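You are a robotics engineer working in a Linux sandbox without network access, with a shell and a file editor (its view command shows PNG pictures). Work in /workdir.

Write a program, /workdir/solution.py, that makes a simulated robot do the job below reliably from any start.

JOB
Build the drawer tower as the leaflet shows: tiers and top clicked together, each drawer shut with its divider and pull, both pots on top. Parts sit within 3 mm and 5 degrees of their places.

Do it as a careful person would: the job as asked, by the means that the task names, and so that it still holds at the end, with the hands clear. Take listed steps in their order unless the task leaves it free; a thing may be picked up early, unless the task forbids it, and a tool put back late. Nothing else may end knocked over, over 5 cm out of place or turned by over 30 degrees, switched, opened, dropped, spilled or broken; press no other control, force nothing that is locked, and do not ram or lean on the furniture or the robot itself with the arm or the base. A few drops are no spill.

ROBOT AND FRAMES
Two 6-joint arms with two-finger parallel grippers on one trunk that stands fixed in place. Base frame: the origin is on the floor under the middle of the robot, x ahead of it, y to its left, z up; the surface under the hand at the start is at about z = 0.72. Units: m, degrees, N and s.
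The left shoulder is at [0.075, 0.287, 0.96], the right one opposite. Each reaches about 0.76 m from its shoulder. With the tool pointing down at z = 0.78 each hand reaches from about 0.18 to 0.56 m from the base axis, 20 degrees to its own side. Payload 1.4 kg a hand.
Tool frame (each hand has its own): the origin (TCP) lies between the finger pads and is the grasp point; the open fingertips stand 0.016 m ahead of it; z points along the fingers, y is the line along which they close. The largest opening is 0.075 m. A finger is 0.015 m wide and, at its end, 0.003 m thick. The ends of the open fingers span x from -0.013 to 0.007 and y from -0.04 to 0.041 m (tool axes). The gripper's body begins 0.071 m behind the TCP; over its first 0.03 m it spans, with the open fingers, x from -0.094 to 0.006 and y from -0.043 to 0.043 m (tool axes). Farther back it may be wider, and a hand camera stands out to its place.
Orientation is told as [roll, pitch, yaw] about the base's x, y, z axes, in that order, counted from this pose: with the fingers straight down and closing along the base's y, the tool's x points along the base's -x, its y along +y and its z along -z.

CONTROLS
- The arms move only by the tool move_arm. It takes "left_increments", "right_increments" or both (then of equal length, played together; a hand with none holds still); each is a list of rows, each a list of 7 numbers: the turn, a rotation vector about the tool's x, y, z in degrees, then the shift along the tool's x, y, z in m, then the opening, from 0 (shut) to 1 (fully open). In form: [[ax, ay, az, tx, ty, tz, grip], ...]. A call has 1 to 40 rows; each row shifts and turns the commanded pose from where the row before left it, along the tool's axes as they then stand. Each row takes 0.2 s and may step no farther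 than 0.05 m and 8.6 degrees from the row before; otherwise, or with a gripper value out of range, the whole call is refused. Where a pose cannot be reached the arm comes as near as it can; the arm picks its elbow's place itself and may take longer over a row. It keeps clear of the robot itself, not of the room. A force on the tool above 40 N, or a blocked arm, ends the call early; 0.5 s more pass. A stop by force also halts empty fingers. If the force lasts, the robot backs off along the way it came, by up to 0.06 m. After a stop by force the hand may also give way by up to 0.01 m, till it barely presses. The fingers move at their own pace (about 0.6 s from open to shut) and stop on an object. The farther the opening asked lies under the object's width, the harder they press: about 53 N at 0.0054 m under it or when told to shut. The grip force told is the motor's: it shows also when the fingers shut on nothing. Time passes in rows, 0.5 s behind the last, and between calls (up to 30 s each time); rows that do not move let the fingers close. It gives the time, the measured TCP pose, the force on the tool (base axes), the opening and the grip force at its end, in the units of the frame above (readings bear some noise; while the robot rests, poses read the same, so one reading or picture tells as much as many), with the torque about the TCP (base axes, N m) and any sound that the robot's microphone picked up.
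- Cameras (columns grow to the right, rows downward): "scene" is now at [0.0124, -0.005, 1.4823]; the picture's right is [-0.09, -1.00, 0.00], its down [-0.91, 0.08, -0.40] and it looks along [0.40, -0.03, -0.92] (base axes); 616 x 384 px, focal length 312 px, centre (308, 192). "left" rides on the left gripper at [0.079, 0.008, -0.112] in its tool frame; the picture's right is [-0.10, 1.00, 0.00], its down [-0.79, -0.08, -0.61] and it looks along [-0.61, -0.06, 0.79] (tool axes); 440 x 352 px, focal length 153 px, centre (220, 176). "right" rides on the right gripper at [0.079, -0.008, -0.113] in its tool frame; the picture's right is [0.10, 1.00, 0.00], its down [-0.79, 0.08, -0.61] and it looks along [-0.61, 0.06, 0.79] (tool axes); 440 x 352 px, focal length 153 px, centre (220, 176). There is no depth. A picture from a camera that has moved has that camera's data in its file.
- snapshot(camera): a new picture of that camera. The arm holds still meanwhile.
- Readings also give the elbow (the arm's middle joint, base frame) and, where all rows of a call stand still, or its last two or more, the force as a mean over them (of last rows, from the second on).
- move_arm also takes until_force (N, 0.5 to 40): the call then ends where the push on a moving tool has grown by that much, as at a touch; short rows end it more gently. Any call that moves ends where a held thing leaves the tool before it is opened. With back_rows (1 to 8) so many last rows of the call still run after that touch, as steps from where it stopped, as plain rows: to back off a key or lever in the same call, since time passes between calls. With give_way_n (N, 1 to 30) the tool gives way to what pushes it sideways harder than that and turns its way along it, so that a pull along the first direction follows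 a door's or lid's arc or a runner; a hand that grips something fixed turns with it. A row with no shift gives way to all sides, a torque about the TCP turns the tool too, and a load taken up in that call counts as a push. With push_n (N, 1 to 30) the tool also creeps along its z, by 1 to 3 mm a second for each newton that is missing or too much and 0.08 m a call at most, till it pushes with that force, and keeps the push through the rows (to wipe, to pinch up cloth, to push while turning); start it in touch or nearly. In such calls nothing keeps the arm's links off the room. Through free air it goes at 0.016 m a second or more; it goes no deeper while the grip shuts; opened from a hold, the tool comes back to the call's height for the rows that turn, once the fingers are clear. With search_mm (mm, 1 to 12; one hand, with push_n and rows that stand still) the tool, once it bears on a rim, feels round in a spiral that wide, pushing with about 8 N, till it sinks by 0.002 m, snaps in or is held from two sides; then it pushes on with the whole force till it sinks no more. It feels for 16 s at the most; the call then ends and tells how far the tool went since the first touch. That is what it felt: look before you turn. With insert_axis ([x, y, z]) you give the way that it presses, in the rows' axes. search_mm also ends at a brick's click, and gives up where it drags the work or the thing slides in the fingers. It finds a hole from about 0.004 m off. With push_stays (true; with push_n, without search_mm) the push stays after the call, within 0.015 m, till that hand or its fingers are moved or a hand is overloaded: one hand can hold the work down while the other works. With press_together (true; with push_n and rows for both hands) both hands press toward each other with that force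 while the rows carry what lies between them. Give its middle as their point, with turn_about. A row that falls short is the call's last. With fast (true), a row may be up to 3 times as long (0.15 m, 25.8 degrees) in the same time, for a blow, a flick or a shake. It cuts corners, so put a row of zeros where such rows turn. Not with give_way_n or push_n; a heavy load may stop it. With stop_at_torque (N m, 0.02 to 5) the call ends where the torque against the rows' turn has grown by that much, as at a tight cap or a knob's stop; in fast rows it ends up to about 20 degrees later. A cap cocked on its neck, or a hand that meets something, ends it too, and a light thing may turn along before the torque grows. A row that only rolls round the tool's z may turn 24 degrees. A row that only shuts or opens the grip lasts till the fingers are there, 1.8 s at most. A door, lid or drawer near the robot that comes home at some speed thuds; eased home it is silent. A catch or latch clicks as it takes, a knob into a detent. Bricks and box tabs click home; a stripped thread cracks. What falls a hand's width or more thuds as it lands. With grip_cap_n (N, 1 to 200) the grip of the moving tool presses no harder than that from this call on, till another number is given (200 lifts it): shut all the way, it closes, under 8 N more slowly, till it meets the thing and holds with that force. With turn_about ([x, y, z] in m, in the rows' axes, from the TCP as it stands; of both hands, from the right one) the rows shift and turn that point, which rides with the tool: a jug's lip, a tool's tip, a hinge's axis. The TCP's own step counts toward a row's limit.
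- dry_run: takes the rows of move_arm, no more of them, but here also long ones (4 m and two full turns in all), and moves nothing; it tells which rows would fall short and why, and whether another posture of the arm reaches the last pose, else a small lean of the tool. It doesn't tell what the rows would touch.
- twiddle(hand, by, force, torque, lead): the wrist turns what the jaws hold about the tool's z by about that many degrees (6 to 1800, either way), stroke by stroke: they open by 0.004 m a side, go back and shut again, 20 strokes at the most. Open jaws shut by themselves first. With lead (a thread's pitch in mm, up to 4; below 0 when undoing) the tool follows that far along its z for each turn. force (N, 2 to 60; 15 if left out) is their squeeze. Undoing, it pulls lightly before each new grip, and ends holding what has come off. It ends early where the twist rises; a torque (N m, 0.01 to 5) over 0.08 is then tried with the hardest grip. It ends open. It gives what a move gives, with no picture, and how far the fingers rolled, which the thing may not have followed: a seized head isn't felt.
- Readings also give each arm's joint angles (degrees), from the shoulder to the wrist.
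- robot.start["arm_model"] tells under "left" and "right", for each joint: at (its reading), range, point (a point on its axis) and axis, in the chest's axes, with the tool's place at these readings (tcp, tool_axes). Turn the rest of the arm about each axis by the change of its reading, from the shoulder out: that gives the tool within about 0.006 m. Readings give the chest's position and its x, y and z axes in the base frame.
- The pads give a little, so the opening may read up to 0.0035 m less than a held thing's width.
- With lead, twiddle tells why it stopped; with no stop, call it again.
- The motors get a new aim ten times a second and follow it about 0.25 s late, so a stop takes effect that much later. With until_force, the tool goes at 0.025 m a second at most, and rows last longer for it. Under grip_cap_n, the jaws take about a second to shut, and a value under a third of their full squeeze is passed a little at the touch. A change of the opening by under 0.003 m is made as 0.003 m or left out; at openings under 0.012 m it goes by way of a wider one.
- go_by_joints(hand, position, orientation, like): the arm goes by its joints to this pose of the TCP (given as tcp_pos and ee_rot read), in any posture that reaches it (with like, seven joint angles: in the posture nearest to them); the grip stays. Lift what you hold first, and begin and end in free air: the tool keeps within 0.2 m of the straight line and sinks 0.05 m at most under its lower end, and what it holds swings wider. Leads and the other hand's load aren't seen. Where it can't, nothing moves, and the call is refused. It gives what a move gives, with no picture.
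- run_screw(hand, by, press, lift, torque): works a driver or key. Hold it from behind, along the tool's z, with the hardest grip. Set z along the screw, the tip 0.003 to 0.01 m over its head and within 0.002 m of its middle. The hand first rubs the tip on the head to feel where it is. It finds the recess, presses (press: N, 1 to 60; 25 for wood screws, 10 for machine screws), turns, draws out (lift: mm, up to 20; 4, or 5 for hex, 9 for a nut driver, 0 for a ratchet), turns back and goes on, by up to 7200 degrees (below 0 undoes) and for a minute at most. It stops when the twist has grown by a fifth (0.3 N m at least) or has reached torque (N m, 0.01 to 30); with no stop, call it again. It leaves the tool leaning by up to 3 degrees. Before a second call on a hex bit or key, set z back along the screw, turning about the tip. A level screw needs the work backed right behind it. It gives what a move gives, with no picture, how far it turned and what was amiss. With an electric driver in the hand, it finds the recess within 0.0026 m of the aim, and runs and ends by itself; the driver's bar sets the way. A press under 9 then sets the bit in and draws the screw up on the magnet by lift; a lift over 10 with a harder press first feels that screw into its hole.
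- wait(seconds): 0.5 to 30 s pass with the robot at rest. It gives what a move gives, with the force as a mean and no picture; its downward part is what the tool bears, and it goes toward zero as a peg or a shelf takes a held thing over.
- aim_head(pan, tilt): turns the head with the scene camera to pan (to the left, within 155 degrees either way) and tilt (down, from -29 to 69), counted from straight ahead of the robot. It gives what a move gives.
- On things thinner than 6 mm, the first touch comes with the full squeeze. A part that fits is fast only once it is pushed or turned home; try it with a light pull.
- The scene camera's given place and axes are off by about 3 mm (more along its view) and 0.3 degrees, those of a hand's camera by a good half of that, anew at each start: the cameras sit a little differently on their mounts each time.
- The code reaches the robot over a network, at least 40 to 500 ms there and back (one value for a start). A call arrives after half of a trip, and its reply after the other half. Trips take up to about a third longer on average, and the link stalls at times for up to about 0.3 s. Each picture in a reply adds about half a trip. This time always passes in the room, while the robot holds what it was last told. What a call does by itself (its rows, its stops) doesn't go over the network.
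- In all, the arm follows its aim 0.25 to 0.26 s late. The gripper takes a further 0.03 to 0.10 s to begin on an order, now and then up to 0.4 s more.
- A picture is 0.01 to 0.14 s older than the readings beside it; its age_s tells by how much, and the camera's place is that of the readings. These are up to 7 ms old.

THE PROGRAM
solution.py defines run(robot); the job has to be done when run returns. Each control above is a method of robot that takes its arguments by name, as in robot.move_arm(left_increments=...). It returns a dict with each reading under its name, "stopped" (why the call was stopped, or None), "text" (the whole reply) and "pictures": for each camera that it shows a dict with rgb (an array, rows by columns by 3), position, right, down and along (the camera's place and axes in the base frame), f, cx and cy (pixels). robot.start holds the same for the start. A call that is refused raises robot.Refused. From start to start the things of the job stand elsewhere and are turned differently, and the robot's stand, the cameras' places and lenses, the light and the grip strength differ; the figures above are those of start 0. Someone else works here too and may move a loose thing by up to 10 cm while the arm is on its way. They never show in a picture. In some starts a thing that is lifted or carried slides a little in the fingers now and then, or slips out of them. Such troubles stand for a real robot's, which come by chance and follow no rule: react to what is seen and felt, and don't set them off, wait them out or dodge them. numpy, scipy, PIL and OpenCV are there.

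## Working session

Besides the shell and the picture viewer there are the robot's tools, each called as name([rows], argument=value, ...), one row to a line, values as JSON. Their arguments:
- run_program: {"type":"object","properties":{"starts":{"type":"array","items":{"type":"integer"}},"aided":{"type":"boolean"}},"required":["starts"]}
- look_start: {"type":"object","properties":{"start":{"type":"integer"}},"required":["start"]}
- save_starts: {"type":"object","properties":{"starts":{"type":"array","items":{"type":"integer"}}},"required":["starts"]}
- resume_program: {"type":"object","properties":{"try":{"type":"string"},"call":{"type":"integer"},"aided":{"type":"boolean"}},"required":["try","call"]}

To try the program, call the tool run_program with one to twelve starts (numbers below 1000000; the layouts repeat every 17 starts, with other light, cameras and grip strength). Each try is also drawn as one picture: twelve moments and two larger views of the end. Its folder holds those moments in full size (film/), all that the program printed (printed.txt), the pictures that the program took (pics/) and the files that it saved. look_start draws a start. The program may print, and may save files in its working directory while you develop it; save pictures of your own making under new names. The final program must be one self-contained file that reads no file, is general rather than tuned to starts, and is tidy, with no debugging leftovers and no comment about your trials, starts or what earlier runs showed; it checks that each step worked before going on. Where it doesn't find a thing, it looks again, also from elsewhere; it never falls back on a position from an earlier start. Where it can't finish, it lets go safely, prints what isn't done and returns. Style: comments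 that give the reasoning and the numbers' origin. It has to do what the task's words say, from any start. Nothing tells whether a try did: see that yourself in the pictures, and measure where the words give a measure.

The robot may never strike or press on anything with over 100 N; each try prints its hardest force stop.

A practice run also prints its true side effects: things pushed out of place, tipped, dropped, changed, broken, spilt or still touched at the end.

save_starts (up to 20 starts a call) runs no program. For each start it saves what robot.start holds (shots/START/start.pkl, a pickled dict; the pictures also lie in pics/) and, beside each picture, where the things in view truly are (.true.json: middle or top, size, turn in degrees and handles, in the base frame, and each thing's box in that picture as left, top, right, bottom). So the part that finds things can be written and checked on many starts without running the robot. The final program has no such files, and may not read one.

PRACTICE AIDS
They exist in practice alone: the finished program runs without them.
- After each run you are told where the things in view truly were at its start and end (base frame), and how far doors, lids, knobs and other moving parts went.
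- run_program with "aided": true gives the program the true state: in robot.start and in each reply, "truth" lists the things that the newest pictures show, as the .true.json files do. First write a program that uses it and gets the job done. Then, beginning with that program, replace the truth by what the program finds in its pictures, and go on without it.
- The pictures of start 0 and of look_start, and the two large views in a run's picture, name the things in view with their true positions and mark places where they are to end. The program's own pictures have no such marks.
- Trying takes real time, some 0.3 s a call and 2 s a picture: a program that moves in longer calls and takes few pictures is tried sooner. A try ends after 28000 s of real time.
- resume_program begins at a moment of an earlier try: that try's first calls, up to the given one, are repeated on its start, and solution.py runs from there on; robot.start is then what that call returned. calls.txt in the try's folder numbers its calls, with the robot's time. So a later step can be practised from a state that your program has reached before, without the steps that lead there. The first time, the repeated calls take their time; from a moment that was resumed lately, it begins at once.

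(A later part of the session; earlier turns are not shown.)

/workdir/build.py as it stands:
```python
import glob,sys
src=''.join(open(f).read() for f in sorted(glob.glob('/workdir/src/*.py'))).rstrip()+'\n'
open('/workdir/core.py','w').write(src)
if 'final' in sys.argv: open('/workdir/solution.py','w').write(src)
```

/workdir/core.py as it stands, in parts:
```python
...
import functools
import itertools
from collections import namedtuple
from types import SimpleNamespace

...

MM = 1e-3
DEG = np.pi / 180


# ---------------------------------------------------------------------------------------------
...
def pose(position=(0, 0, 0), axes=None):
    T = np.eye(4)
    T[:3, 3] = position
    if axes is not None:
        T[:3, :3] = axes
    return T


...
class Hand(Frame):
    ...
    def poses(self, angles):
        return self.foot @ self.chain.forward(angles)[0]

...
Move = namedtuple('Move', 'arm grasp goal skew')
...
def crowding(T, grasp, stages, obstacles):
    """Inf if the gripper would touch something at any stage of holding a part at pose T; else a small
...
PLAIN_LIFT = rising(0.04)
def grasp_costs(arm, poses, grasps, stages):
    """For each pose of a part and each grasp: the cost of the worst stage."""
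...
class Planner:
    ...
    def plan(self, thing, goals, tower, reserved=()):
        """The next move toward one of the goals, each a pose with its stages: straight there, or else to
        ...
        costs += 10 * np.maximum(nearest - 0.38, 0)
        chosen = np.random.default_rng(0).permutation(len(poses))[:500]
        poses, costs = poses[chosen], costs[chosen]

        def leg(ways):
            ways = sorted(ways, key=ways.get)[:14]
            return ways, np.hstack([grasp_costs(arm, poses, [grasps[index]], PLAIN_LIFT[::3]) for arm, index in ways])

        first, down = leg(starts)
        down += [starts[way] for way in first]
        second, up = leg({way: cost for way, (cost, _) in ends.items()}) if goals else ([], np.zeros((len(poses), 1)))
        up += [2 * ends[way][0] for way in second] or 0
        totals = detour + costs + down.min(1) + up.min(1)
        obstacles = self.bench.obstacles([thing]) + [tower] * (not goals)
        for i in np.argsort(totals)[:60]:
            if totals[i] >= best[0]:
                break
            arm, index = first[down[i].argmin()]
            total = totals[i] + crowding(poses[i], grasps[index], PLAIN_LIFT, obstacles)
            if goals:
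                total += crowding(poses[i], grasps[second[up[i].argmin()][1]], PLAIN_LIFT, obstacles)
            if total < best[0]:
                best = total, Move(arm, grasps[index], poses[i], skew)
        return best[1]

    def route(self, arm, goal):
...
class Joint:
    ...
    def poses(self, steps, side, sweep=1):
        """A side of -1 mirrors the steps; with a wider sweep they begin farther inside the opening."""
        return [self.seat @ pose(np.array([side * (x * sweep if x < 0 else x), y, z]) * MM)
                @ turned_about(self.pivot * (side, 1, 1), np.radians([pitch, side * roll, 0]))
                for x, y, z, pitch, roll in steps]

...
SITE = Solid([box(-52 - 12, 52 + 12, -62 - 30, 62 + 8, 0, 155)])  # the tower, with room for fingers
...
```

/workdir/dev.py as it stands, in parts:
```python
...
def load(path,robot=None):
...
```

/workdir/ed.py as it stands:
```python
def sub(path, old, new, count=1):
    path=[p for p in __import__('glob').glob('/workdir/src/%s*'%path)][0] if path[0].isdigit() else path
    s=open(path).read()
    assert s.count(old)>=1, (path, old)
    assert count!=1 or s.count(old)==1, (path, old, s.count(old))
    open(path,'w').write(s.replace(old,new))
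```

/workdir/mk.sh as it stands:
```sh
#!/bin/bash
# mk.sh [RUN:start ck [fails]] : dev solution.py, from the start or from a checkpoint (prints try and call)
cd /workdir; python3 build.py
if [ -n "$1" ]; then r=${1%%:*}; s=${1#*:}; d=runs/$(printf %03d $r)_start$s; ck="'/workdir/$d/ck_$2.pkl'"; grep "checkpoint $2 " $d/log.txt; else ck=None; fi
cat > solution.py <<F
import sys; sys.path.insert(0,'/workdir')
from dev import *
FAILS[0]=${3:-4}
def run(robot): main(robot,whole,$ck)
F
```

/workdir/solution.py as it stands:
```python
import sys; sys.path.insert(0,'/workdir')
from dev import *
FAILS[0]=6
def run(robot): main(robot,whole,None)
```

```bash
cd /workdir; cp -r src src_041; python3 - <<'E'
from ed import sub
sub('60','''        first, down = leg(starts)
        down += [starts[way] for way in first]
        second, up = leg({way: cost for way, (cost, _) in ends.items()}) if goals else ([], np.zeros((len(poses), 1)))
        up += [2 * ends[way][0] for way in second] or 0
        totals = detour + costs + down.min(1) + up.min(1)
        obstacles = self.bench.obstacles([thing]) + [tower] * (not goals)
        for i in np.argsort(totals)[:60]:
            if totals[i] >= best[0]:
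                break
            arm, index = first[down[i].argmin()]
            total = totals[i] + crowding(poses[i], grasps[index], PLAIN_LIFT, obstacles)
            if goals:
                total += crowding(poses[i], grasps[second[up[i].argmin()][1]], PLAIN_LIFT, obstacles)
            if total < best[0]:
                best = total, Move(arm, grasps[index], poses[i], skew)
        return best[1]
''','''        def roomiest(T, ways, costs):
            least = np.inf, None
            for k in np.argsort(costs):
                if costs[k] < least[0]:
                    least = min(least, (costs[k] + crowding(T, grasps[ways[k][1]], PLAIN_LIFT, obstacles), ways[k]), key=first_of)
            return least

        first, down = leg(starts)
        second, up = leg({way: 2 * cost for way, (cost, _) in ends.items()}) if goals else ([], np.zeros((len(poses), 1)))
        obstacles = self.bench.obstacles([thing]) + [tower] * (not goals)
        bounds = detour + costs + down.min(1) + up.min(1)
        for i in np.argsort(bounds)[:200]:
            if bounds[i] < best[0]:
                cost, way = roomiest(poses[i], first, down[i])
                total = detour + costs[i] + cost + (roomiest(poses[i], second, up[i])[0] if goals and way else 0)
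                if total < best[0]:
                    best = total, Move(way[0], grasps[way[1]], poses[i], skew)
        return best[1]
''')
sub('60','''            ways = sorted(ways, key=ways.get)[:14]
            return ways, np.hstack([grasp_costs(arm, poses, [grasps[index]], PLAIN_LIFT[::3]) for arm, index in ways])
''','''            cheapest = sorted(ways, key=ways.get)[:14]
            return cheapest, np.hstack([ways[arm, index] + grasp_costs(arm, poses, [grasps[index]], PLAIN_LIFT[::3])
                                        for arm, index in cheapest])
''')
sub('10','''MM = 1e-3
DEG = np.pi / 180
''','''MM = 1e-3
DEG = np.pi / 180
first_of = operator.itemgetter(0)  # options are tuples with their cost or score first
''')
sub('10','import itertools\n','import itertools\nimport operator\n')
import glob,re
for f in glob.glob('src/*.py'):
    s=open(f).read(); t=re.sub(r'key=lambda (\w+): \1\[0\]([,)])',r'key=first_of\2',s)
    if t!=s: open(f,'w').write(t)
E
grep -n "first_of" src/*.py | cut -c1-150; python3 build.py; cat > t27.py <<'E'
from dev import *
j=load('runs/041_start237/ck_b70.pkl'); b=j.bench
for t in b.pulls:
  t0=time.time(); m=j.planner.plan(t,[],(SITE,j.site,None)); print(t.pose[:2,3],m and (m.arm.side,m.goal[:2,3]),time.time()-t0)
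E
python3 t27.py; grep -l "left the tool" runs/*/log.txt; ls -d runs/*/ | wc -l; cat t24.py | head -60
```

```text
src/10_geometry.py:16:first_of = operator.itemgetter(0)  # options are tuples with their cost or score first
src/30_vision.py:239:    return max(results, key=first_of)
src/50_bench.py:132:        evidence, half_turns, fair, snapshot = max(results, key=first_of, default=(0, 0, False, None))
src/60_planner.py:198:        met = min(options, key=first_of, default=(0, []))[1]
src/60_planner.py:215:                    for way, (cost, goal) in ends.items() if way in starts), key=first_of, default=(np.inf, None))
src/60_planner.py:239:                    least = min(least, (costs[k] + crowding(T, grasps[ways[k][1]], PLAIN_LIFT, obstacles), ways[k]), key=first_o
src/80_job.py:84:        self.site = min(options, key=first_of)[1]
src/80_job.py:260:        cost, i, arm = min(options, key=first_of, default=(np.inf, 0, None))
[ 0.232 -0.199] ('right', array([ 0.239, -0.157])) 1.0850467681884766
[ 0.295 -0.195] ('right', array([ 0.314, -0.207])) 1.2510814666748047
[ 0.189 -0.078] ('left', array([0.238, 0.043])) 1.7647359371185303
runs/040_start240/log.txt
runs/041_start237/log.txt
78
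# the job on paper: t24.py layouts [seed]
from t4 import *
import core
from multiprocessing import Pool
class Paper(Job):
    def __init__(s,b): s.bench=b; s.planner=Planner(b); s.site=None; s.log=[]; s.parked=set()
    def inspect(s,t): t.examined=True
    def take(s,t,choose):
        m=choose()
        if m:
            s.now=t; s.log.append('%s:%s%s'%(t.name.split()[-1][:3] if t.shape is not TIER else t.name[:3],m.arm.side[0].upper(),'~%d,%d'%tuple((m.skew/DEG).round()) if m.skew.any() else ''))
            if t.shape is PULL and m.goal[2,3]>.73 and abs(k:=skid(m.arm,m.goal@m.grasp.pose)@m.goal[:3,0])>.3: s.log[-1]+='(%.1f)'%k
        return m
    def put_down(s,arm,goal): s.now.put(goal,standing(1,1)); s.log[-1]+='v'
def shuffle(b,rng):
    for t in b.things:
        if t.shape is DIVIDER: continue
        for k in range(30):
            T=upright(*(t.pose[:2,3]+rng.normal(0,.015,2)),BOARD_TOP,rng.uniform(0,7))
            if clearance(carry(T,t.shape.outline)+1e-2*Z,b.obstacles([t]))>.009 and min(s.distance(carry(inverse(P),carry(T,t.shape.outline))).min() for s,P,_ in b.obstacles([t]))>.012 and b.off_board(T[:3,3])<-.015 and T[0,3]>.186: t.put(T,standing(1,1)); break
def one(a):
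    s,seed=a; b=true_bench(s); t0=time.time()
    if seed: shuffle(b,np.random.default_rng(seed*100+s))
    b.fixed+=[(HOLDER,d.pose,'wood') for d in b.dividers]
    j=Paper(b); j.choose_site()
    try:
        j.set_base(b.tiers[0]); j.log.append('|')
        while (step:=j.next_step()):
            things,c,joint=step; t=j.nearest(things); seat=c.pose@joint.seat
            j.fetch(t,[(T,joint.stages(c,side)) for T in alike(t,seat) for side in (1,-1)]); t.put(seat,joint.play,c); t.built=True
        for p in b.pulls: j.pushes(p,.02)
        ok='ok'
    except Setback as e: ok='FAIL %s'%e; pickle.dump(j.bench.things[0].pose,open('/dev/null','wb'))
    return '%d/%d %s %.0fs %s'%(s,seed,ok,time.time()-t0,' '.join(l for l in j.log if l[-1] not in 'RL' or ok!='ok' and l is j.log[-1]))
if __name__=='__main__':
    for r in Pool(2).imap(one,[(s,k) for k in eval(sys.argv[2]) for s in eval(sys.argv[1])]): print(r,flush=True)
```

```bash
cd /workdir; (nice python3 t24.py 'range(17)' '[0,1]' > t24.out 2>&1 &) ; python3 build.py final; wc -l solution.py
```

```text
2137 solution.py
```

run_program(starts=[300,301,302,303,304,305,306,307,308,309,310,311])

```text
start 300: the program ran to its end; ended at 766 s after 370 calls; force stops 0; side effects: none; picture: runs/042_start300/film.png
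truly, at the start (base frame, m): drawer tier middle [0.518, 0.03, 0.751], turned -91.0 degrees; drawer pull middle [0.329, -0.319, 0.736], turned -27.0 degrees; small drawer middle [0.367, 0.232, 0.743], turned -172.0 degrees; drawer divider middle [0.57, -0.27, 0.741], turned -91.0 degrees; drawer pull middle [0.424, -0.258, 0.736], turned -111.0 degrees; small drawer middle [0.343, -0.023, 0.743], turned -87.0 degrees; drawer divider middle [0.518, -0.27, 0.741], turned -91.0 degrees; drawer divider middle [0.466, -0.269, 0.741], turned -91.0 degrees; drawer pull middle [0.29, -0.206, 0.736], turned -8.0 degrees; small drawer middle [0.377, 0.382, 0.743], turned -24.0 degrees; pen cup middle [0.326, -0.15, 0.756], turned -145.0 degrees; clip pot middle [0.361, 0.13, 0.743], turned 80.0 degrees; drawer tier middle [0.632, 0.357, 0.751], turned -40.0 degrees; drawer tier middle [0.544, 0.176, 0.751], turned -37.0 degrees; top tray middle [0.515, -0.124, 0.736], turned 146.0 degrees; work board middle [0.448, 0.031, 0.727], turned -91.0 degrees
truly, at the end (base frame, m): drawer tier middle [0.355, -0.013, 0.751], turned -44.0 degrees; drawer pull middle [0.309, -0.061, 0.846], turned -44.0 degrees; small drawer middle [0.354, -0.015, 0.75], turned -45.0 degrees; drawer pull middle [0.309, -0.061, 0.802], turned -44.0 degrees; small drawer middle [0.354, -0.015, 0.795], turned -44.0 degrees; drawer pull middle [0.308, -0.061, 0.757], turned -45.0 degrees; small drawer middle [0.355, -0.015, 0.839], turned -44.0 degrees; pen cup middle [0.361, 0.021, 0.898], turned -99.0 degrees; clip pot middle [0.35, -0.048, 0.885], turned 45.0 degrees; drawer tier middle [0.355, -0.013, 0.795], turned -44.0 degrees; drawer tier middle [0.355, -0.013, 0.839], turned -44.0 degrees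; top tray middle [0.355, -0.013, 0.869], turned -44.0 degrees
The drawer tower is built.

start 301: the program ran to its end; ended at 693 s after 387 calls; force stops 0; side effects: none; picture: runs/042_start301/film.png
truly, at the start (base frame, m): drawer tier middle [0.455, 0.008, 0.751], turned 73.0 degrees; drawer pull middle [0.267, -0.221, 0.736], turned 92.0 degrees; small drawer middle [0.335, 0.225, 0.743], turned 40.0 degrees; drawer divider middle [0.54, -0.273, 0.741], turned -89.0 degrees; drawer pull middle [0.339, -0.327, 0.736], turned 151.0 degrees; small drawer middle [0.305, -0.033, 0.743], turned -85.0 degrees; drawer divider middle [0.488, -0.274, 0.741], turned -89.0 degrees; drawer divider middle [0.436, -0.275, 0.741], turned -89.0 degrees; drawer pull middle [0.305, -0.142, 0.736], turned 39.0 degrees; small drawer middle [0.307, 0.379, 0.743], turned 166.0 degrees; pen cup middle [0.38, -0.137, 0.756], turned -139.0 degrees; clip pot middle [0.316, 0.096, 0.743], turned -124.0 degrees; drawer tier middle [0.526, 0.328, 0.751], turned 163.0 degrees; drawer tier middle [0.491, 0.181, 0.751], turned -85.0 degrees; top tray middle [0.514, -0.16, 0.736], turned 94.0 degrees; work board middle [0.409, 0.024, 0.727], turned -89.0 degrees
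truly, at the end (base frame, m): drawer tier middle [0.338, -0.009, 0.751], turned -46.0 degrees; drawer pull middle [0.291, -0.056, 0.802], turned -46.0 degrees; small drawer middle [0.337, -0.01, 0.75], turned -46.0 degrees; drawer pull middle [0.291, -0.056, 0.846], turned -46.0 degrees; small drawer middle [0.338, -0.01, 0.839], turned -46.0 degrees; drawer pull middle [0.29, -0.056, 0.757], turned -46.0 degrees; small drawer middle [0.338, -0.01, 0.795], turned -46.0 degrees; pen cup middle [0.344, 0.025, 0.898], turned -141.0 degrees; clip pot middle [0.332, -0.043, 0.885], turned -136.0 degrees; drawer tier middle [0.338, -0.009, 0.795], turned -46.0 degrees; drawer tier middle [0.338, -0.009, 0.839], turned -46.0 degrees; top tray middle [0.338, -0.009, 0.869], turned -46.0 degrees
The drawer tower is built.

start 302: the program ran to its end; ended at 725 s after 393 calls; force stops 0; side effects: none; picture: runs/042_start302/film.png
truly, at the start (base frame, m): drawer tier middle [0.469, -0.072, 0.751], turned -90.0 degrees; drawer pull middle [0.274, -0.203, 0.736], turned 42.0 degrees; small drawer middle [0.305, 0.135, 0.743], turned 60.0 degrees; drawer divider middle [0.524, -0.372, 0.741], turned -90.0 degrees; drawer pull middle [0.253, -0.277, 0.736], turned -69.0 degrees; small drawer middle [0.313, -0.121, 0.743], turned 92.0 degrees; drawer divider middle [0.472, -0.372, 0.741], turned -90.0 degrees; drawer divider middle [0.42, -0.371, 0.741], turned -90.0 degrees; drawer pull middle [0.361, -0.332, 0.736], turned 134.0 degrees; small drawer middle [0.31, 0.288, 0.743], turned 125.0 degrees; pen cup middle [0.346, -0.22, 0.756], turned 127.0 degrees; clip pot middle [0.301, -0.033, 0.743], turned -98.0 degrees; drawer tier middle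 [0.463, 0.342, 0.751], turned 176.0 degrees; drawer tier middle [0.514, 0.076, 0.751], turned 48.0 degrees; top tray middle [0.54, -0.226, 0.736], turned -94.0 degrees; work board middle [0.399, -0.071, 0.727], turned -90.0 degrees
truly, at the end (base frame, m): drawer tier middle [0.343, -0.02, 0.751], turned -46.0 degrees; drawer pull middle [0.295, -0.066, 0.757], turned -46.0 degrees; small drawer middle [0.342, -0.021, 0.75], turned -46.0 degrees; drawer divider middle [0.351, -0.013, 0.84], turned -45.0 degrees; drawer pull middle [0.296, -0.067, 0.802], turned -45.0 degrees; small drawer middle [0.342, -0.022, 0.839], turned -45.0 degrees; drawer pull middle [0.297, -0.068, 0.846], turned -45.0 degrees; small drawer middle [0.343, -0.022, 0.795], turned -45.0 degrees; pen cup middle [0.349, 0.014, 0.898], turned 125.0 degrees; clip pot middle [0.337, -0.054, 0.885], turned -45.0 degrees; drawer tier middle [0.343, -0.02, 0.795], turned -45.0 degrees; drawer tier middle [0.343, -0.02, 0.839], turned -45.0 degrees; top tray middle [0.343, -0.02, 0.869], turned -45.0 degrees
The drawer tower is built.

start 303: the program ran to its end; ended at 784 s after 395 calls; force stops 0; side effects: none; picture: runs/042_start303/film.png
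truly, at the start (base frame, m): drawer tier middle [0.486, 0.076, 0.751], turned -91.0 degrees; drawer pull middle [0.299, -0.144, 0.736], turned 5.0 degrees; small drawer middle [0.335, 0.26, 0.743], turned -95.0 degrees; drawer divider middle [0.534, -0.225, 0.741], turned -91.0 degrees; drawer pull middle [0.358, -0.213, 0.736], turned -6.0 degrees; small drawer middle [0.338, -0.033, 0.743], turned 23.0 degrees; drawer divider middle [0.482, -0.224, 0.741], turned -91.0 degrees; drawer divider middle [0.43, -0.223, 0.741], turned -91.0 degrees; drawer pull middle [0.241, -0.025, 0.736], turned 124.0 degrees; small drawer middle [0.322, 0.468, 0.743], turned -38.0 degrees; pen cup middle [0.269, -0.257, 0.756], turned 100.0 degrees; clip pot middle [0.334, 0.16, 0.743], turned -37.0 degrees; drawer tier middle [0.529, 0.4, 0.751], turned -62.0 degrees; drawer tier middle [0.53, 0.218, 0.751], turned 96.0 degrees; top tray middle [0.505, -0.072, 0.736], turned 95.0 degrees; work board middle [0.416, 0.078, 0.727], turned -91.0 degrees
truly, at the end (base frame, m): drawer tier middle [0.362, -0.012, 0.751], turned -45.0 degrees; drawer pull middle [0.315, -0.059, 0.802], turned -45.0 degrees; small drawer middle [0.361, -0.013, 0.75], turned -45.0 degrees; drawer pull middle [0.315, -0.059, 0.846], turned -45.0 degrees; small drawer middle [0.361, -0.013, 0.795], turned -45.0 degrees; drawer pull middle [0.315, -0.059, 0.757], turned -45.0 degrees; small drawer middle [0.362, -0.013, 0.839], turned -45.0 degrees; pen cup middle [0.368, 0.022, 0.898], turned 56.0 degrees; clip pot middle [0.357, -0.046, 0.885], turned -135.0 degrees; drawer tier middle [0.362, -0.012, 0.795], turned -45.0 degrees; drawer tier middle [0.362, -0.012, 0.839], turned -45.0 degrees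; top tray middle [0.362, -0.012, 0.869], turned -45.0 degrees
Setback: the top tray has slipped out
The drawer tower is built.

start 304: the program ran to its end; ended at 820 s after 429 calls; force stops 0; side effects: none; picture: runs/042_start304/film.png
truly, at the start (base frame, m): drawer tier middle [0.582, -0.079, 0.751], turned -90.0 degrees; drawer pull middle [0.462, -0.305, 0.736], turned -103.0 degrees; small drawer middle [0.386, 0.065, 0.743], turned 98.0 degrees; drawer divider middle [0.637, -0.378, 0.741], turned -90.0 degrees; drawer pull middle [0.359, -0.337, 0.736], turned 10.0 degrees; small drawer middle [0.421, -0.133, 0.743], turned 83.0 degrees; drawer divider middle [0.585, -0.379, 0.741], turned -90.0 degrees; drawer divider middle [0.533, -0.379, 0.741], turned -90.0 degrees; drawer pull middle [0.355, -0.383, 0.736], turned -113.0 degrees; small drawer middle [0.395, 0.205, 0.743], turned 8.0 degrees; pen cup middle [0.449, -0.233, 0.756], turned -5.0 degrees; clip pot middle [0.417, -0.024, 0.743], turned -78.0 degrees; drawer tier middle [0.582, 0.297, 0.751], turned -66.0 degrees; drawer tier middle [0.573, 0.047, 0.751], turned -98.0 degrees; top tray middle [0.577, -0.254, 0.736], turned 173.0 degrees; work board middle [0.512, -0.079, 0.727], turned -90.0 degrees
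truly, at the end (base frame, m): drawer tier middle [0.419, -0.073, 0.751], turned -46.0 degrees; drawer pull middle [0.37, -0.119, 0.757], turned -47.0 degrees; small drawer middle [0.418, -0.075, 0.75], turned -47.0 degrees; drawer divider middle [0.427, -0.066, 0.84], turned -46.0 degrees; drawer pull middle [0.372, -0.12, 0.802], turned -46.0 degrees; small drawer middle [0.419, -0.074, 0.839], turned -46.0 degrees; drawer pull middle [0.372, -0.12, 0.846], turned -46.0 degrees; small drawer middle [0.418, -0.075, 0.795], turned -46.0 degrees; pen cup middle [0.425, -0.039, 0.898], turned -7.0 degrees; clip pot middle [0.413, -0.106, 0.885], turned -46.0 degrees; drawer tier middle [0.419, -0.073, 0.795], turned -46.0 degrees; drawer tier middle [0.419, -0.073, 0.839], turned -46.0 degrees; top tray middle [0.419, -0.073, 0.869], turned -46.0 degrees
Setback: a straight move fell short
Setback: a straight move fell short
Setback: a straight move fell short
Setback: a straight move fell short
The drawer tower is built.

start 305: the program ran to its end; ended at 1142 s after 518 calls; force stops 0; side effects: none; picture: runs/042_start305/film.png
truly, at the start (base frame, m): drawer tier middle [0.428, 0.101, 0.751], turned -89.0 degrees; drawer pull middle [0.189, -0.072, 0.736], turned 118.0 degrees; small drawer middle [0.271, 0.279, 0.743], turned -93.0 degrees; drawer divider middle [0.487, -0.199, 0.741], turned -89.0 degrees; drawer pull middle [0.295, -0.188, 0.736], turned 59.0 degrees; small drawer middle [0.293, 0.026, 0.743], turned -180.0 degrees; drawer divider middle [0.435, -0.199, 0.741], turned -89.0 degrees; drawer divider middle [0.383, -0.2, 0.741], turned -89.0 degrees; drawer pull middle [0.232, -0.193, 0.736], turned 163.0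 degrees; small drawer middle [0.223, 0.395, 0.743], turned -97.0 degrees; pen cup middle [0.307, -0.112, 0.756], turned -103.0 degrees; clip pot middle [0.306, 0.141, 0.743], turned 140.0 degrees; drawer tier middle [0.465, 0.443, 0.751], turned -35.0 degrees; drawer tier middle [0.441, 0.256, 0.751], turned -85.0 degrees; top tray middle [0.493, -0.031, 0.736], turned -74.0 degrees; work board middle [0.358, 0.1, 0.727], turned -89.0 degrees
truly, at the end (base frame, m): drawer tier middle [0.332, -0.031, 0.751], turned -45.0 degrees; drawer pull middle [0.285, -0.079, 0.846], turned -45.0 degrees; small drawer middle [0.331, -0.032, 0.795], turned -45.0 degrees; drawer pull middle [0.285, -0.078, 0.757], turned -45.0 degrees; small drawer middle [0.331, -0.032, 0.75], turned -45.0 degrees; drawer pull middle [0.285, -0.078, 0.802], turned -45.0 degrees; small drawer middle [0.331, -0.032, 0.839], turned -45.0 degrees; pen cup middle [0.338, 0.003, 0.898], turned -100.0 degrees; clip pot middle [0.326, -0.064, 0.885], turned 45.0 degrees; drawer tier middle [0.332, -0.031, 0.795], turned -45.0 degrees; drawer tier middle [0.332, -0.031, 0.839], turned -45.0 degrees; top tray middle [0.332, -0.031, 0.869], turned -45.0 degrees; work board middle [0.358, 0.1, 0.727], turned -89.0 degrees
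Setback: the drawer has slipped out
Setback: the drawer is not in its place
Setback: the drawer was elsewhere each time
The drawer tower is built.

start 306: the program ran to its end; ended at 734 s after 401 calls; force stops 0; side effects: none; picture: runs/042_start306/film.png
truly, at the start (base frame, m): drawer tier middle [0.399, -0.083, 0.751], turned -9.0 degrees; drawer pull middle [0.336, -0.334, 0.736], turned -94.0 degrees; small drawer middle [0.229, 0.146, 0.743], turned 134.0 degrees; drawer divider middle [0.48, -0.366, 0.741], turned -90.0 degrees; drawer pull middle [0.273, -0.417, 0.736], turned 90.0 degrees; small drawer middle [0.251, -0.12, 0.743], turned -86.0 degrees; drawer divider middle [0.428, -0.366, 0.741], turned -90.0 degrees; drawer divider middle [0.376, -0.366, 0.741], turned -90.0 degrees; drawer pull middle [0.208, -0.275, 0.736], turned 106.0 degrees; small drawer middle [0.246, 0.327, 0.743], turned -35.0 degrees; pen cup middle [0.204, -0.377, 0.756], turned -73.0 degrees; clip pot middle [0.286, -0.001, 0.743], turned 94.0 degrees; drawer tier middle [0.467, 0.332, 0.751], turned 136.0 degrees; drawer tier middle [0.479, 0.089, 0.751], turned -70.0 degrees; top tray middle [0.449, -0.24, 0.736], turned -74.0 degrees; work board middle [0.356, -0.066, 0.727], turned -90.0 degrees
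truly, at the end (base frame, m): drawer tier middle [0.34, -0.026, 0.751], turned -45.0 degrees; drawer pull middle [0.292, -0.072, 0.802], turned -45.0 degrees; small drawer middle [0.339, -0.027, 0.795], turned -45.0 degrees; drawer pull middle [0.293, -0.073, 0.846], turned -45.0 degrees; small drawer middle [0.339, -0.028, 0.75], turned -46.0 degrees; drawer pull middle [0.292, -0.073, 0.757], turned -46.0 degrees; small drawer middle [0.339, -0.027, 0.839], turned -45.0 degrees; pen cup middle [0.346, 0.008, 0.898], turned 106.0 degrees; clip pot middle [0.334, -0.06, 0.885], turned 135.0 degrees; drawer tier middle [0.34, -0.026, 0.795], turned -45.0 degrees; drawer tier middle [0.34, -0.026, 0.839], turned -45.0 degrees; top tray middle [0.34, -0.026, 0.869], turned -45.0 degrees
The drawer tower is built.

start 307: the program ran to its end; ended at 991 s after 456 calls; force stops 0; side effects: none; picture: runs/042_start307/film.png
truly, at the start (base frame, m): drawer tier middle [0.428, -0.024, 0.751], turned -89.0 degrees; drawer pull middle [0.296, -0.273, 0.736], turned 97.0 degrees; small drawer middle [0.311, 0.165, 0.743], turned 35.0 degrees; drawer divider middle [0.491, -0.323, 0.741], turned -89.0 degrees; drawer pull middle [0.199, -0.228, 0.736], turned -104.0 degrees; small drawer middle [0.255, -0.084, 0.743], turned -85.0 degrees; drawer divider middle [0.439, -0.324, 0.741], turned -89.0 degrees; drawer divider middle [0.387, -0.325, 0.741], turned -89.0 degrees; drawer pull middle [0.308, -0.373, 0.736], turned 168.0 degrees; small drawer middle [0.226, 0.316, 0.743], turned 169.0 degrees; pen cup middle [0.286, -0.184, 0.756], turned -69.0 degrees; clip pot middle [0.31, 0.048, 0.743], turned 12.0 degrees; drawer tier middle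 [0.466, 0.338, 0.751], turned 29.0 degrees; drawer tier middle [0.492, 0.112, 0.751], turned 84.0 degrees; top tray middle [0.486, -0.184, 0.736], turned 37.0 degrees; work board middle [0.358, -0.026, 0.727], turned -89.0 degrees
truly, at the end (base frame, m): drawer tier middle [0.346, -0.021, 0.751], turned -44.0 degrees; drawer pull middle [0.299, -0.069, 0.802], turned -44.0 degrees; small drawer middle [0.345, -0.023, 0.75], turned -44.0 degrees; drawer divider middle [0.354, -0.014, 0.84], turned 137.0 degrees; drawer pull middle [0.3, -0.07, 0.757], turned -44.0 degrees; small drawer middle [0.345, -0.022, 0.839], turned -43.0 degrees; drawer pull middle [0.3, -0.07, 0.846], turned -43.0 degrees; small drawer middle [0.344, -0.022, 0.795], turned -44.0 degrees; pen cup middle [0.35, 0.013, 0.898], turned -67.0 degrees; clip pot middle [0.341, -0.054, 0.885], turned -43.0 degrees; drawer tier middle [0.346, -0.021, 0.795], turned -43.0 degrees; drawer tier middle [0.346, -0.021, 0.839], turned -43.0 degrees; top tray middle [0.346, -0.021, 0.869], turned -43.0 degrees
The drawer tower is built.

start 308: the program ran to its end; ended at 677 s after 381 calls; force stops 0; side effects: none; picture: runs/042_start308/film.png
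truly, at the start (base frame, m): drawer tier middle [0.522, 0.004, 0.751], turned -91.0 degrees; drawer pull middle [0.339, -0.223, 0.736], turned -103.0 degrees; small drawer middle [0.336, 0.172, 0.743], turned -139.0 degrees; drawer divider middle [0.571, -0.297, 0.741], turned -91.0 degrees; drawer pull middle [0.291, -0.215, 0.736], turned -63.0 degrees; small drawer middle [0.346, -0.047, 0.743], turned -87.0 degrees; drawer divider middle [0.519, -0.296, 0.741], turned -91.0 degrees; drawer divider middle [0.467, -0.295, 0.741], turned -91.0 degrees; drawer pull middle [0.32, -0.308, 0.736], turned 21.0 degrees; small drawer middle [0.336, 0.401, 0.743], turned 151.0 degrees; pen cup middle [0.404, -0.189, 0.756], turned -79.0 degrees; clip pot middle [0.358, 0.063, 0.743], turned -79.0 degrees; drawer tier middle [0.573, 0.354, 0.751], turned -96.0 degrees; drawer tier middle [0.497, 0.149, 0.751], turned 83.0 degrees; top tray middle [0.531, -0.137, 0.736], turned -81.0 degrees; work board middle [0.452, 0.006, 0.727], turned -91.0 degrees
truly, at the end (base frame, m): drawer tier middle [0.363, -0.06, 0.751], turned -49.0 degrees; drawer pull middle [0.312, -0.104, 0.757], turned -49.0 degrees; small drawer middle [0.361, -0.061, 0.75], turned -49.0 degrees; drawer pull middle [0.313, -0.104, 0.801], turned -49.0 degrees; small drawer middle [0.362, -0.061, 0.794], turned -49.0 degrees; drawer pull middle [0.313, -0.104, 0.846], turned -49.0 degrees; small drawer middle [0.362, -0.061, 0.839], turned -49.0 degrees; pen cup middle [0.372, -0.027, 0.897], turned 53.0 degrees; clip pot middle [0.355, -0.093, 0.884], turned -48.0 degrees; drawer tier middle [0.363, -0.06, 0.795], turned -49.0 degrees; drawer tier middle [0.363, -0.06, 0.839], turned -49.0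 degrees; top tray middle [0.363, -0.06, 0.869], turned -49.0 degrees
The drawer tower is built.

start 309: the program ran to its end; ended at 719 s after 388 calls; force stops 0; side effects: none; picture: runs/042_start309/film.png
truly, at the start (base frame, m): drawer tier middle [0.48, -0.08, 0.751], turned -90.0 degrees; drawer pull middle [0.297, -0.324, 0.736], turned -65.0 degrees; small drawer middle [0.296, 0.156, 0.743], turned -134.0 degrees; drawer divider middle [0.535, -0.38, 0.741], turned -90.0 degrees; drawer pull middle [0.286, -0.411, 0.736], turned -28.0 degrees; small drawer middle [0.305, -0.135, 0.743], turned -86.0 degrees; drawer divider middle [0.483, -0.38, 0.741], turned -90.0 degrees; drawer divider middle [0.431, -0.38, 0.741], turned -90.0 degrees; drawer pull middle [0.377, -0.267, 0.736], turned 31.0 degrees; small drawer middle [0.302, 0.328, 0.743], turned 159.0 degrees; pen cup middle [0.247, -0.253, 0.756], turned 140.0 degrees; clip pot middle [0.358, -0.037, 0.743], turned 63.0 degrees; drawer tier middle [0.534, 0.246, 0.751], turned -152.0 degrees; drawer tier middle [0.495, 0.075, 0.751], turned -86.0 degrees; top tray middle [0.545, -0.22, 0.736], turned -111.0 degrees; work board middle [0.41, -0.08, 0.727], turned -90.0 degrees
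truly, at the end (base frame, m): drawer tier middle [0.344, -0.027, 0.751], turned -45.0 degrees; drawer pull middle [0.296, -0.074, 0.802], turned -45.0 degrees; small drawer middle [0.342, -0.028, 0.795], turned -45.0 degrees; drawer pull middle [0.296, -0.074, 0.846], turned -45.0 degrees; small drawer middle [0.342, -0.028, 0.75], turned -45.0 degrees; drawer pull middle [0.296, -0.074, 0.757], turned -45.0 degrees; small drawer middle [0.343, -0.028, 0.839], turned -45.0 degrees; pen cup middle [0.349, 0.006, 0.898], turned 95.0 degrees; clip pot middle [0.338, -0.061, 0.885], turned -45.0 degrees; drawer tier middle [0.344, -0.027, 0.795], turned -45.0 degrees; drawer tier middle [0.344, -0.027, 0.839], turned -45.0 degrees; top tray middle [0.344, -0.027, 0.869], turned -45.0 degrees
The drawer tower is built.

start 310: the program ran to its end; ended at 740 s after 376 calls; force stops 0; side effects: none; picture: runs/042_start310/film.png
truly, at the start (base frame, m): drawer tier middle [0.514, 0.084, 0.751], turned 82.0 degrees; drawer pull middle [0.333, -0.235, 0.736], turned -79.0 degrees; small drawer middle [0.304, 0.229, 0.743], turned -102.0 degrees; drawer divider middle [0.527, -0.222, 0.741], turned -91.0 degrees; drawer pull middle [0.256, -0.254, 0.736], turned -51.0 degrees; small drawer middle [0.303, 0.029, 0.743], turned -87.0 degrees; drawer divider middle [0.475, -0.221, 0.741], turned -91.0 degrees; drawer divider middle [0.423, -0.219, 0.741], turned -91.0 degrees; drawer pull middle [0.239, -0.055, 0.736], turned -156.0 degrees; small drawer middle [0.346, 0.452, 0.743], turned -41.0 degrees; pen cup middle [0.372, -0.131, 0.756], turned -66.0 degrees; clip pot middle [0.299, 0.131, 0.743], turned 88.0 degrees; drawer tier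 middle [0.542, 0.411, 0.751], turned -177.0 degrees; drawer tier middle [0.498, 0.234, 0.751], turned -87.0 degrees; top tray middle [0.5, -0.044, 0.736], turned -95.0 degrees; work board middle [0.409, 0.081, 0.727], turned -91.0 degrees
truly, at the end (base frame, m): drawer tier middle [0.339, 0.002, 0.751], turned -46.0 degrees; drawer pull middle [0.291, -0.044, 0.802], turned -45.0 degrees; small drawer middle [0.338, 0.001, 0.75], turned -46.0 degrees; drawer pull middle [0.291, -0.045, 0.846], turned -45.0 degrees; small drawer middle [0.338, 0.001, 0.795], turned -45.0 degrees; drawer pull middle [0.291, -0.044, 0.757], turned -46.0 degrees; small drawer middle [0.338, 0.001, 0.839], turned -45.0 degrees; pen cup middle [0.345, 0.036, 0.898], turned -66.0 degrees; clip pot middle [0.334, -0.032, 0.885], turned 45.0 degrees; drawer tier middle [0.339, 0.002, 0.795], turned -45.0 degrees; drawer tier middle [0.339, 0.002, 0.839], turned -45.0 degrees; top tray middle [0.339, 0.002, 0.869], turned -45.0 degrees
The drawer tower is built.

start 311: the program ran to its end; ended at 675 s after 365 calls; force stops 0; side effects: none; picture: runs/042_start311/film.png
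truly, at the start (base frame, m): drawer tier middle [0.431, 0.018, 0.751], turned 14.0 degrees; drawer pull middle [0.313, -0.175, 0.736], turned 175.0 degrees; small drawer middle [0.254, 0.242, 0.743], turned -9.0 degrees; drawer divider middle [0.484, -0.274, 0.741], turned -92.0 degrees; drawer pull middle [0.306, -0.29, 0.736], turned -107.0 degrees; small drawer middle [0.263, -0.021, 0.743], turned -88.0 degrees; drawer divider middle [0.432, -0.272, 0.741], turned -92.0 degrees; drawer divider middle [0.38, -0.27, 0.741], turned -92.0 degrees; drawer pull middle [0.264, -0.266, 0.736], turned -2.0 degrees; small drawer middle [0.287, 0.398, 0.743], turned 63.0 degrees; pen cup middle [0.218, -0.164, 0.756], turned -148.0 degrees; clip pot middle [0.291, 0.125, 0.743], turned 93.0 degrees; drawer tier middle [0.463, 0.406, 0.751], turned 16.0 degrees; drawer tier middle [0.46, 0.182, 0.751], turned -88.0 degrees; top tray middle [0.449, -0.132, 0.736], turned -96.0 degrees; work board middle [0.37, 0.031, 0.727], turned -92.0 degrees
truly, at the end (base frame, m): drawer tier middle [0.343, -0.023, 0.751], turned -45.0 degrees; drawer pull middle [0.294, -0.07, 0.757], turned -46.0 degrees; small drawer middle [0.341, -0.024, 0.75], turned -46.0 degrees; drawer pull middle [0.296, -0.07, 0.846], turned -45.0 degrees; small drawer middle [0.341, -0.023, 0.795], turned -45.0 degrees; drawer pull middle [0.295, -0.069, 0.802], turned -45.0 degrees; small drawer middle [0.342, -0.024, 0.839], turned -45.0 degrees; pen cup middle [0.348, 0.012, 0.898], turned 32.0 degrees; clip pot middle [0.338, -0.057, 0.885], turned 45.0 degrees; drawer tier middle [0.343, -0.023, 0.795], turned -45.0 degrees; drawer tier middle [0.343, -0.023, 0.839], turned -45.0 degrees;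 top tray middle [0.343, -0.023, 0.869], turned -45.0 degrees
The drawer tower is built.
```

View /workdir/runs/042_start305/film.png

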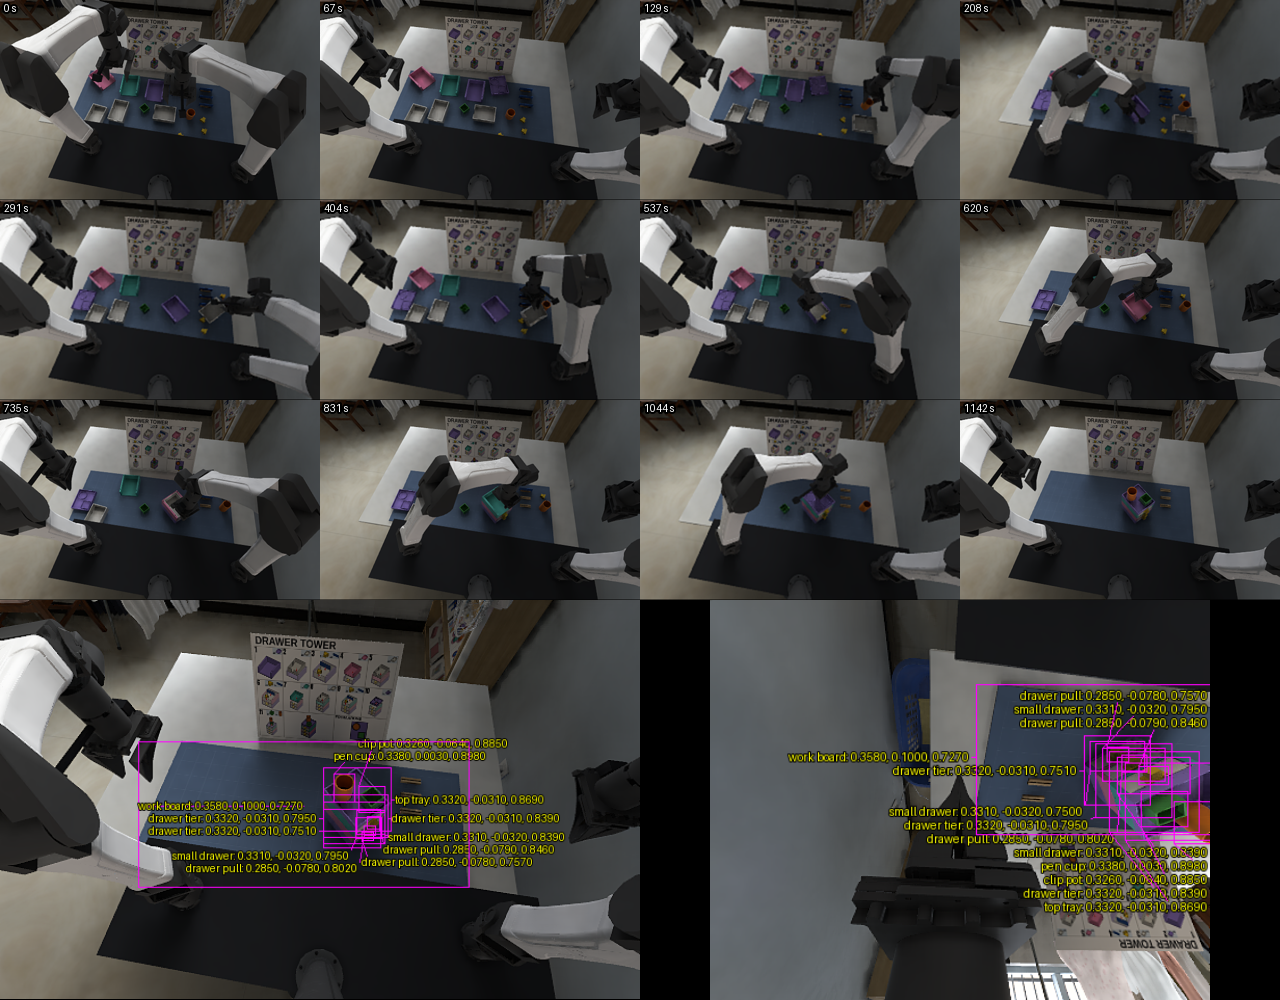

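```bash
cd /workdir; cp solution.py sol_042.py; cat t24.out | cut -c1-170; ls runs/042_start305 | head -20; grep -n -B3 -A3 "left the tool" runs/042_start305/calls.txt runs/042_start303/calls.txt | cut -c1-260 | head -40
```

```text
0/0 ok 38s dra:Rv pot:Lv pur:Lv | pul:Rv dra:Lv
1/0 ok 38s dra:Rv pot:Lv pur:Lv | pul:R~0,-14v dra:Lv
2/0 ok 121s dra:Rv pur:Lv | dra:Lv tra:R~14,0
3/0 ok 153s dra:Rv pot:Lv pur:Rv | dra:Lv
4/0 ok 140s dra:Rv pul:Lv pur:Lv |
5/0 ok 121s dra:Rv pur:Lv | dra:Rv
6/0 ok 74s dra:Rv pur:Rv | pot:L~0,14
7/0 ok 89s dra:Rv pur:Lv | dra:Lv dra:Lv pul:R~0,14v
8/0 ok 76s dra:Rv pot:Rv pur:Rv |
9/0 ok 92s dra:Rv pur:Lv | dra:Lv
10/0 ok 98s dra:Rv pot:Lv pur:Lv |
11/0 ok 78s dra:Rv pur:Lv | dra:Lv
12/0 ok 88s dra:Rv pul:Rv pur:Lv | dra:Lv
13/0 ok 87s dra:Rv pot:Rv pur:Rv | dra:Lv
14/0 ok 120s dra:Rv pul:Lv pur:Lv |
15/0 ok 103s dra:Rv pot:Rv pur:Rv | div:R~14,0 tra:Rv
16/0 ok 112s dra:Rv cup:Rv tra:Rv pul:Rv pur:Lv | dra:Lv pul:Rv dra:Lv
0/1 ok 103s dra:Rv pot:Lv pur:Rv | pul:Rv dra:Lv
1/1 ok 75s dra:Rv pur:Lv | dra:Lv dra:Lv pul:R~0,14v
2/1 ok 65s dra:Rv pur:Lv | pot:Lv
3/1 ok 132s dra:Lv pot:Rv pur:Lv |
4/1 ok 134s dra:Lv pul:Rv pur:Lv | tra:R~14,0
5/1 ok 56s dra:Rv pur:Lv | dra:Lv dra:Lv pul:Rv
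6/1 ok 53s dra:Rv pot:Lv pur:Lv | dra:Lv pul:Rv
7/1 ok 44s dra:Rv pur:Lv | dra:Lv dra:Lv pul:Rv
8/1 ok 39s dra:Lv dra:Rv pot:Rv pur:Rv |
9/1 ok 35s dra:Rv pur:Lv |
10/1 ok 49s dra:Rv pot:Lv pur:Lv | pul:Rv dra:Lv
11/1 ok 42s dra:Rv pur:Lv | tra:Rv
12/1 ok 42s dra:Rv pur:Rv | dra:Lv
13/1 ok 41s dra:Rv pot:Rv pur:Rv | dra:Lv
14/1 ok 53s dra:Rv pul:Rv pul:Lv pur:Lv |
15/1 ok 31s dra:Rv pot:Lv pur:Rv | tea:Lv div:R~14,0
16/1 ok 40s dra:Rv pur:Lv | cup:Rv pul:Rv tra:R~14,0
calls.txt
film
film.png
pics
printed.txt
solution.py
```

```bash
cd /workdir; sed -n 100,112p runs/042_start305/calls.txt | cut -c1-200; ls runs/042_start305/pics | wc -l; grep -c . runs/042_start305/calls.txt; grep -n -i "stop\|left the" runs/042_start30[345]/calls.txt | cut -c1-250 | head; cat cl.py; python3 cl.py 41:237 58 65; grep -n "left the tool" runs/040_start240/log.txt | cut -c1-100
```

```text
100 219.3 s move_arm
101 221.7 s move_arm
102 222.0 s snapshot
103 223.9 s move_arm
104 225.1 s move_arm
105 226.7 s move_arm
106 230.1 s move_arm
107 232.1 s move_arm
108 233.1 s go_by_joints
109 235.6 s move_arm
110 235.9 s snapshot
111 236.5 s snapshot
112 237.0 s snapshot
328
518
# cl.py RUN[:start] a b : calls
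from dev import *
def rundir(a):
    r,_,s=a.partition(':'); return glob.glob('runs/%03d_start%s'%(int(r),s or '*'))[0]
if __name__=='__main__':
  for n,name,kw,r in pickle.load(open(rundir(sys.argv[1])+'/calls.pkl','rb')):
    if int(sys.argv[2])<=n<=int(sys.argv[3]):
        s='left' if 'left_increments' in kw or kw.get('hand')=='left' else 'right'
        print(n,name,{k[:5]:(len(v) if isinstance(v,list) else v) for k,v in kw.items()},*[r.get(s+'_'+k,'') for k in('tcp_pos','ee_rot','joint angles','wrist_force','gripper_width')],r.get('stopped') or '')
58 move_arm {'right': 4} [0.4268, -0.0231, 0.7539] [-1.7, 1.3, -76.3] [31.2, 52.9, 0.0, 80.8, 47.5, 88.2, 107.4] [2.3, -0.3, 2.3] 0.0175 
59 move_arm {'right': 1} [0.4276, -0.0253, 0.7535] [-1.8, 1.4, -76.3] [30.9, 53.0, 0.0, 80.9, 47.5, 88.2, 107.1] [-1.1, -0.5, 1.1] 0.0175 
60 move_arm {'right': 1, 'grip_': 200} [0.4274, -0.0252, 0.7528] [-1.8, 1.4, -76.3] [30.9, 53.0, 0.0, 80.9, 47.4, 88.1, 107.2] [-1.2, 0.8, 0.5] 0.002 
61 move_arm {'right': 3} [0.4268, -0.0257, 0.7808] [-2.3, 1.4, -76.3] [30.8, 50.2, 0.0, 79.2, 52.4, 88.0, 107.0] [3.7, 3.3, -2.9] 0.002 
62 move_arm {'right': 18} [0.4617, -0.1353, 0.7777] [0.2, 1.8, -1.9] [19.8, 57.9, 0.0, 65.3, 58.4, 89.2, 21.7] [0.9, -0.3, 1.7] 0.002 
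63 snapshot {'camer': 'right'}      
64 move_arm {'right': 2} [0.4611, -0.1355, 0.7624] [0.6, 1.7, -2.1] [19.7, 58.9, 0.0, 67.1, 55.4, 88.8, 21.8] [0.2, -1.3, 2.6] 0.0 stopped in row 2 (right hand): the held thing left the tool; the commanded pose is now the measured one
65 move_arm {'right': 6} [0.461, -0.1379, 0.8217] [0.5, 1.7, -2.1] [19.4, 53.7, 0.0, 62.7, 64.9, 88.9, 21.6] [-0.7, -0.3, -1.9] 0.0 
144:!! [289 t=509 move_arm] stopped in row 17 (right hand): the held thing left the tool; the comman
```

```bash
cd /workdir; python3 cl.py 40:240 284 290; ./mk.sh "" "" 8; cat sm.sh so.py
```

```text
284 move_arm {'right': 5} [0.3153, -0.3075, 0.7458] [0.3, -0.4, 18.4] [1.0, 29.0, 0.0, 128.9, 21.8, 89.6, -17.4] [0.0, 0.3, 1.3] 0.0378 
285 move_arm {'right': 1} [0.3155, -0.3066, 0.7462] [-0.1, -0.6, 18.0] [1.3, 28.8, 0.0, 129.1, 21.6, 89.9, -16.7] [1.5, -0.9, -2.2] 0.0378 
286 move_arm {'right': 1} [0.3161, -0.3074, 0.7467] [0.3, -0.7, 18.0] [0.9, 28.9, 0.0, 128.8, 21.8, 89.5, -17.1] [-1.5, 0.6, 0.8] 0.0378 
287 move_arm {'right': 1, 'grip_': 200} [0.3163, -0.3074, 0.7466] [0.1, -0.7, 18.1] [1.0, 28.9, 0.0, 128.8, 21.7, 89.7, -17.0] [-2.0, -0.3, 0.0] 0.0234 
288 move_arm {'right': 3} [0.3189, -0.3061, 0.7759] [0.0, -1.0, 18.3] [1.3, 23.5, 0.0, 127.4, 28.2, 89.7, -17.0] [0.0, -0.1, -2.4] 0.0234 
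289 move_arm {'right': 20} [0.317, -0.1054, 0.9199] [1.6, 0.4, -35.1] [29.5, 14.7, 0.0, 101.8, 62.3, 89.0, 64.6] [0.1, 0.0, 0.3] 0.0 stopped in row 17 (right hand): the held thing left the tool; the commanded pose is now the measured one
290 move_arm {'right': 6} [0.318, -0.1067, 0.9789] [1.6, 0.4, -35.3] [29.2, 13.4, 0.0, 89.9, 75.5, 89.0, 64.5] [-1.5, -0.2, -1.1] 0.0 
#!/bin/bash
# sm.sh RUN[:start] : the unusual lines of each log
r=${1%%:*}; s=${1#*:}; [ "$s" = "$1" ] && s='*'
for d in runs/$(printf %03d $r)_start$s; do echo "## $d $(grep -c ^DONE $d/log.txt)"; grep -E 'SETBACK|UNDONE|FAILED|MOVED|!!|Error|skew|Refused' $d/log.txt | grep -v 'None heard: snap' | sed -E "s/_tier//g; s/  */ /g; s/'//g; s/\[advance, /[/; s/^UNDONE.*/UNDONE/" | awk '{k=$1 $2 $3; if ($1=="SETBACK") k=$3 $4 $5 $6 $7; if (k==p) n++; else n=0; p=k; if (n<'${3:-2}') print; else if (n=='${3:-2}') print " ..."}' | cut -c1-${2:-130} | head -${4:-16}; done
import cv2,glob,sys
from vw import sheet
# so.py run n1,n2.. [cols] [scale] [x0 y0 x1 y1]
run=glob.glob('/workdir/runs/%03d_*'%int(sys.argv[1]))
run=[r for r in run if '_start' in r]; a=sys.argv
if ':' in a[2]: st,a[2]=a[2].split(':'); run=[r for r in run if r.endswith('start'+st)]
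ns=[int(n) for n in a[2].split(',')]; cols=int(a[3]) if len(a)>3 else 2; sc=float(a[4]) if len(a)>4 else .8
ims=[]
for n in ns:
    im=cv2.imread(run[0]+'/ov/%04d.jpg'%n)
    if len(a)>5: x0,y0,x1,y1=map(int,a[5:9]); im=im[y0:y1,x0:x1]
    im=cv2.resize(im,None,fx=sc,fy=sc,interpolation=cv2.INTER_AREA if sc<1 else cv2.INTER_CUBIC); cv2.putText(im,str(n),(3,14),0,.5,(0,255,255)); ims.append(im)
sheet(ims,cols,'/workdir/v/a.png')
```

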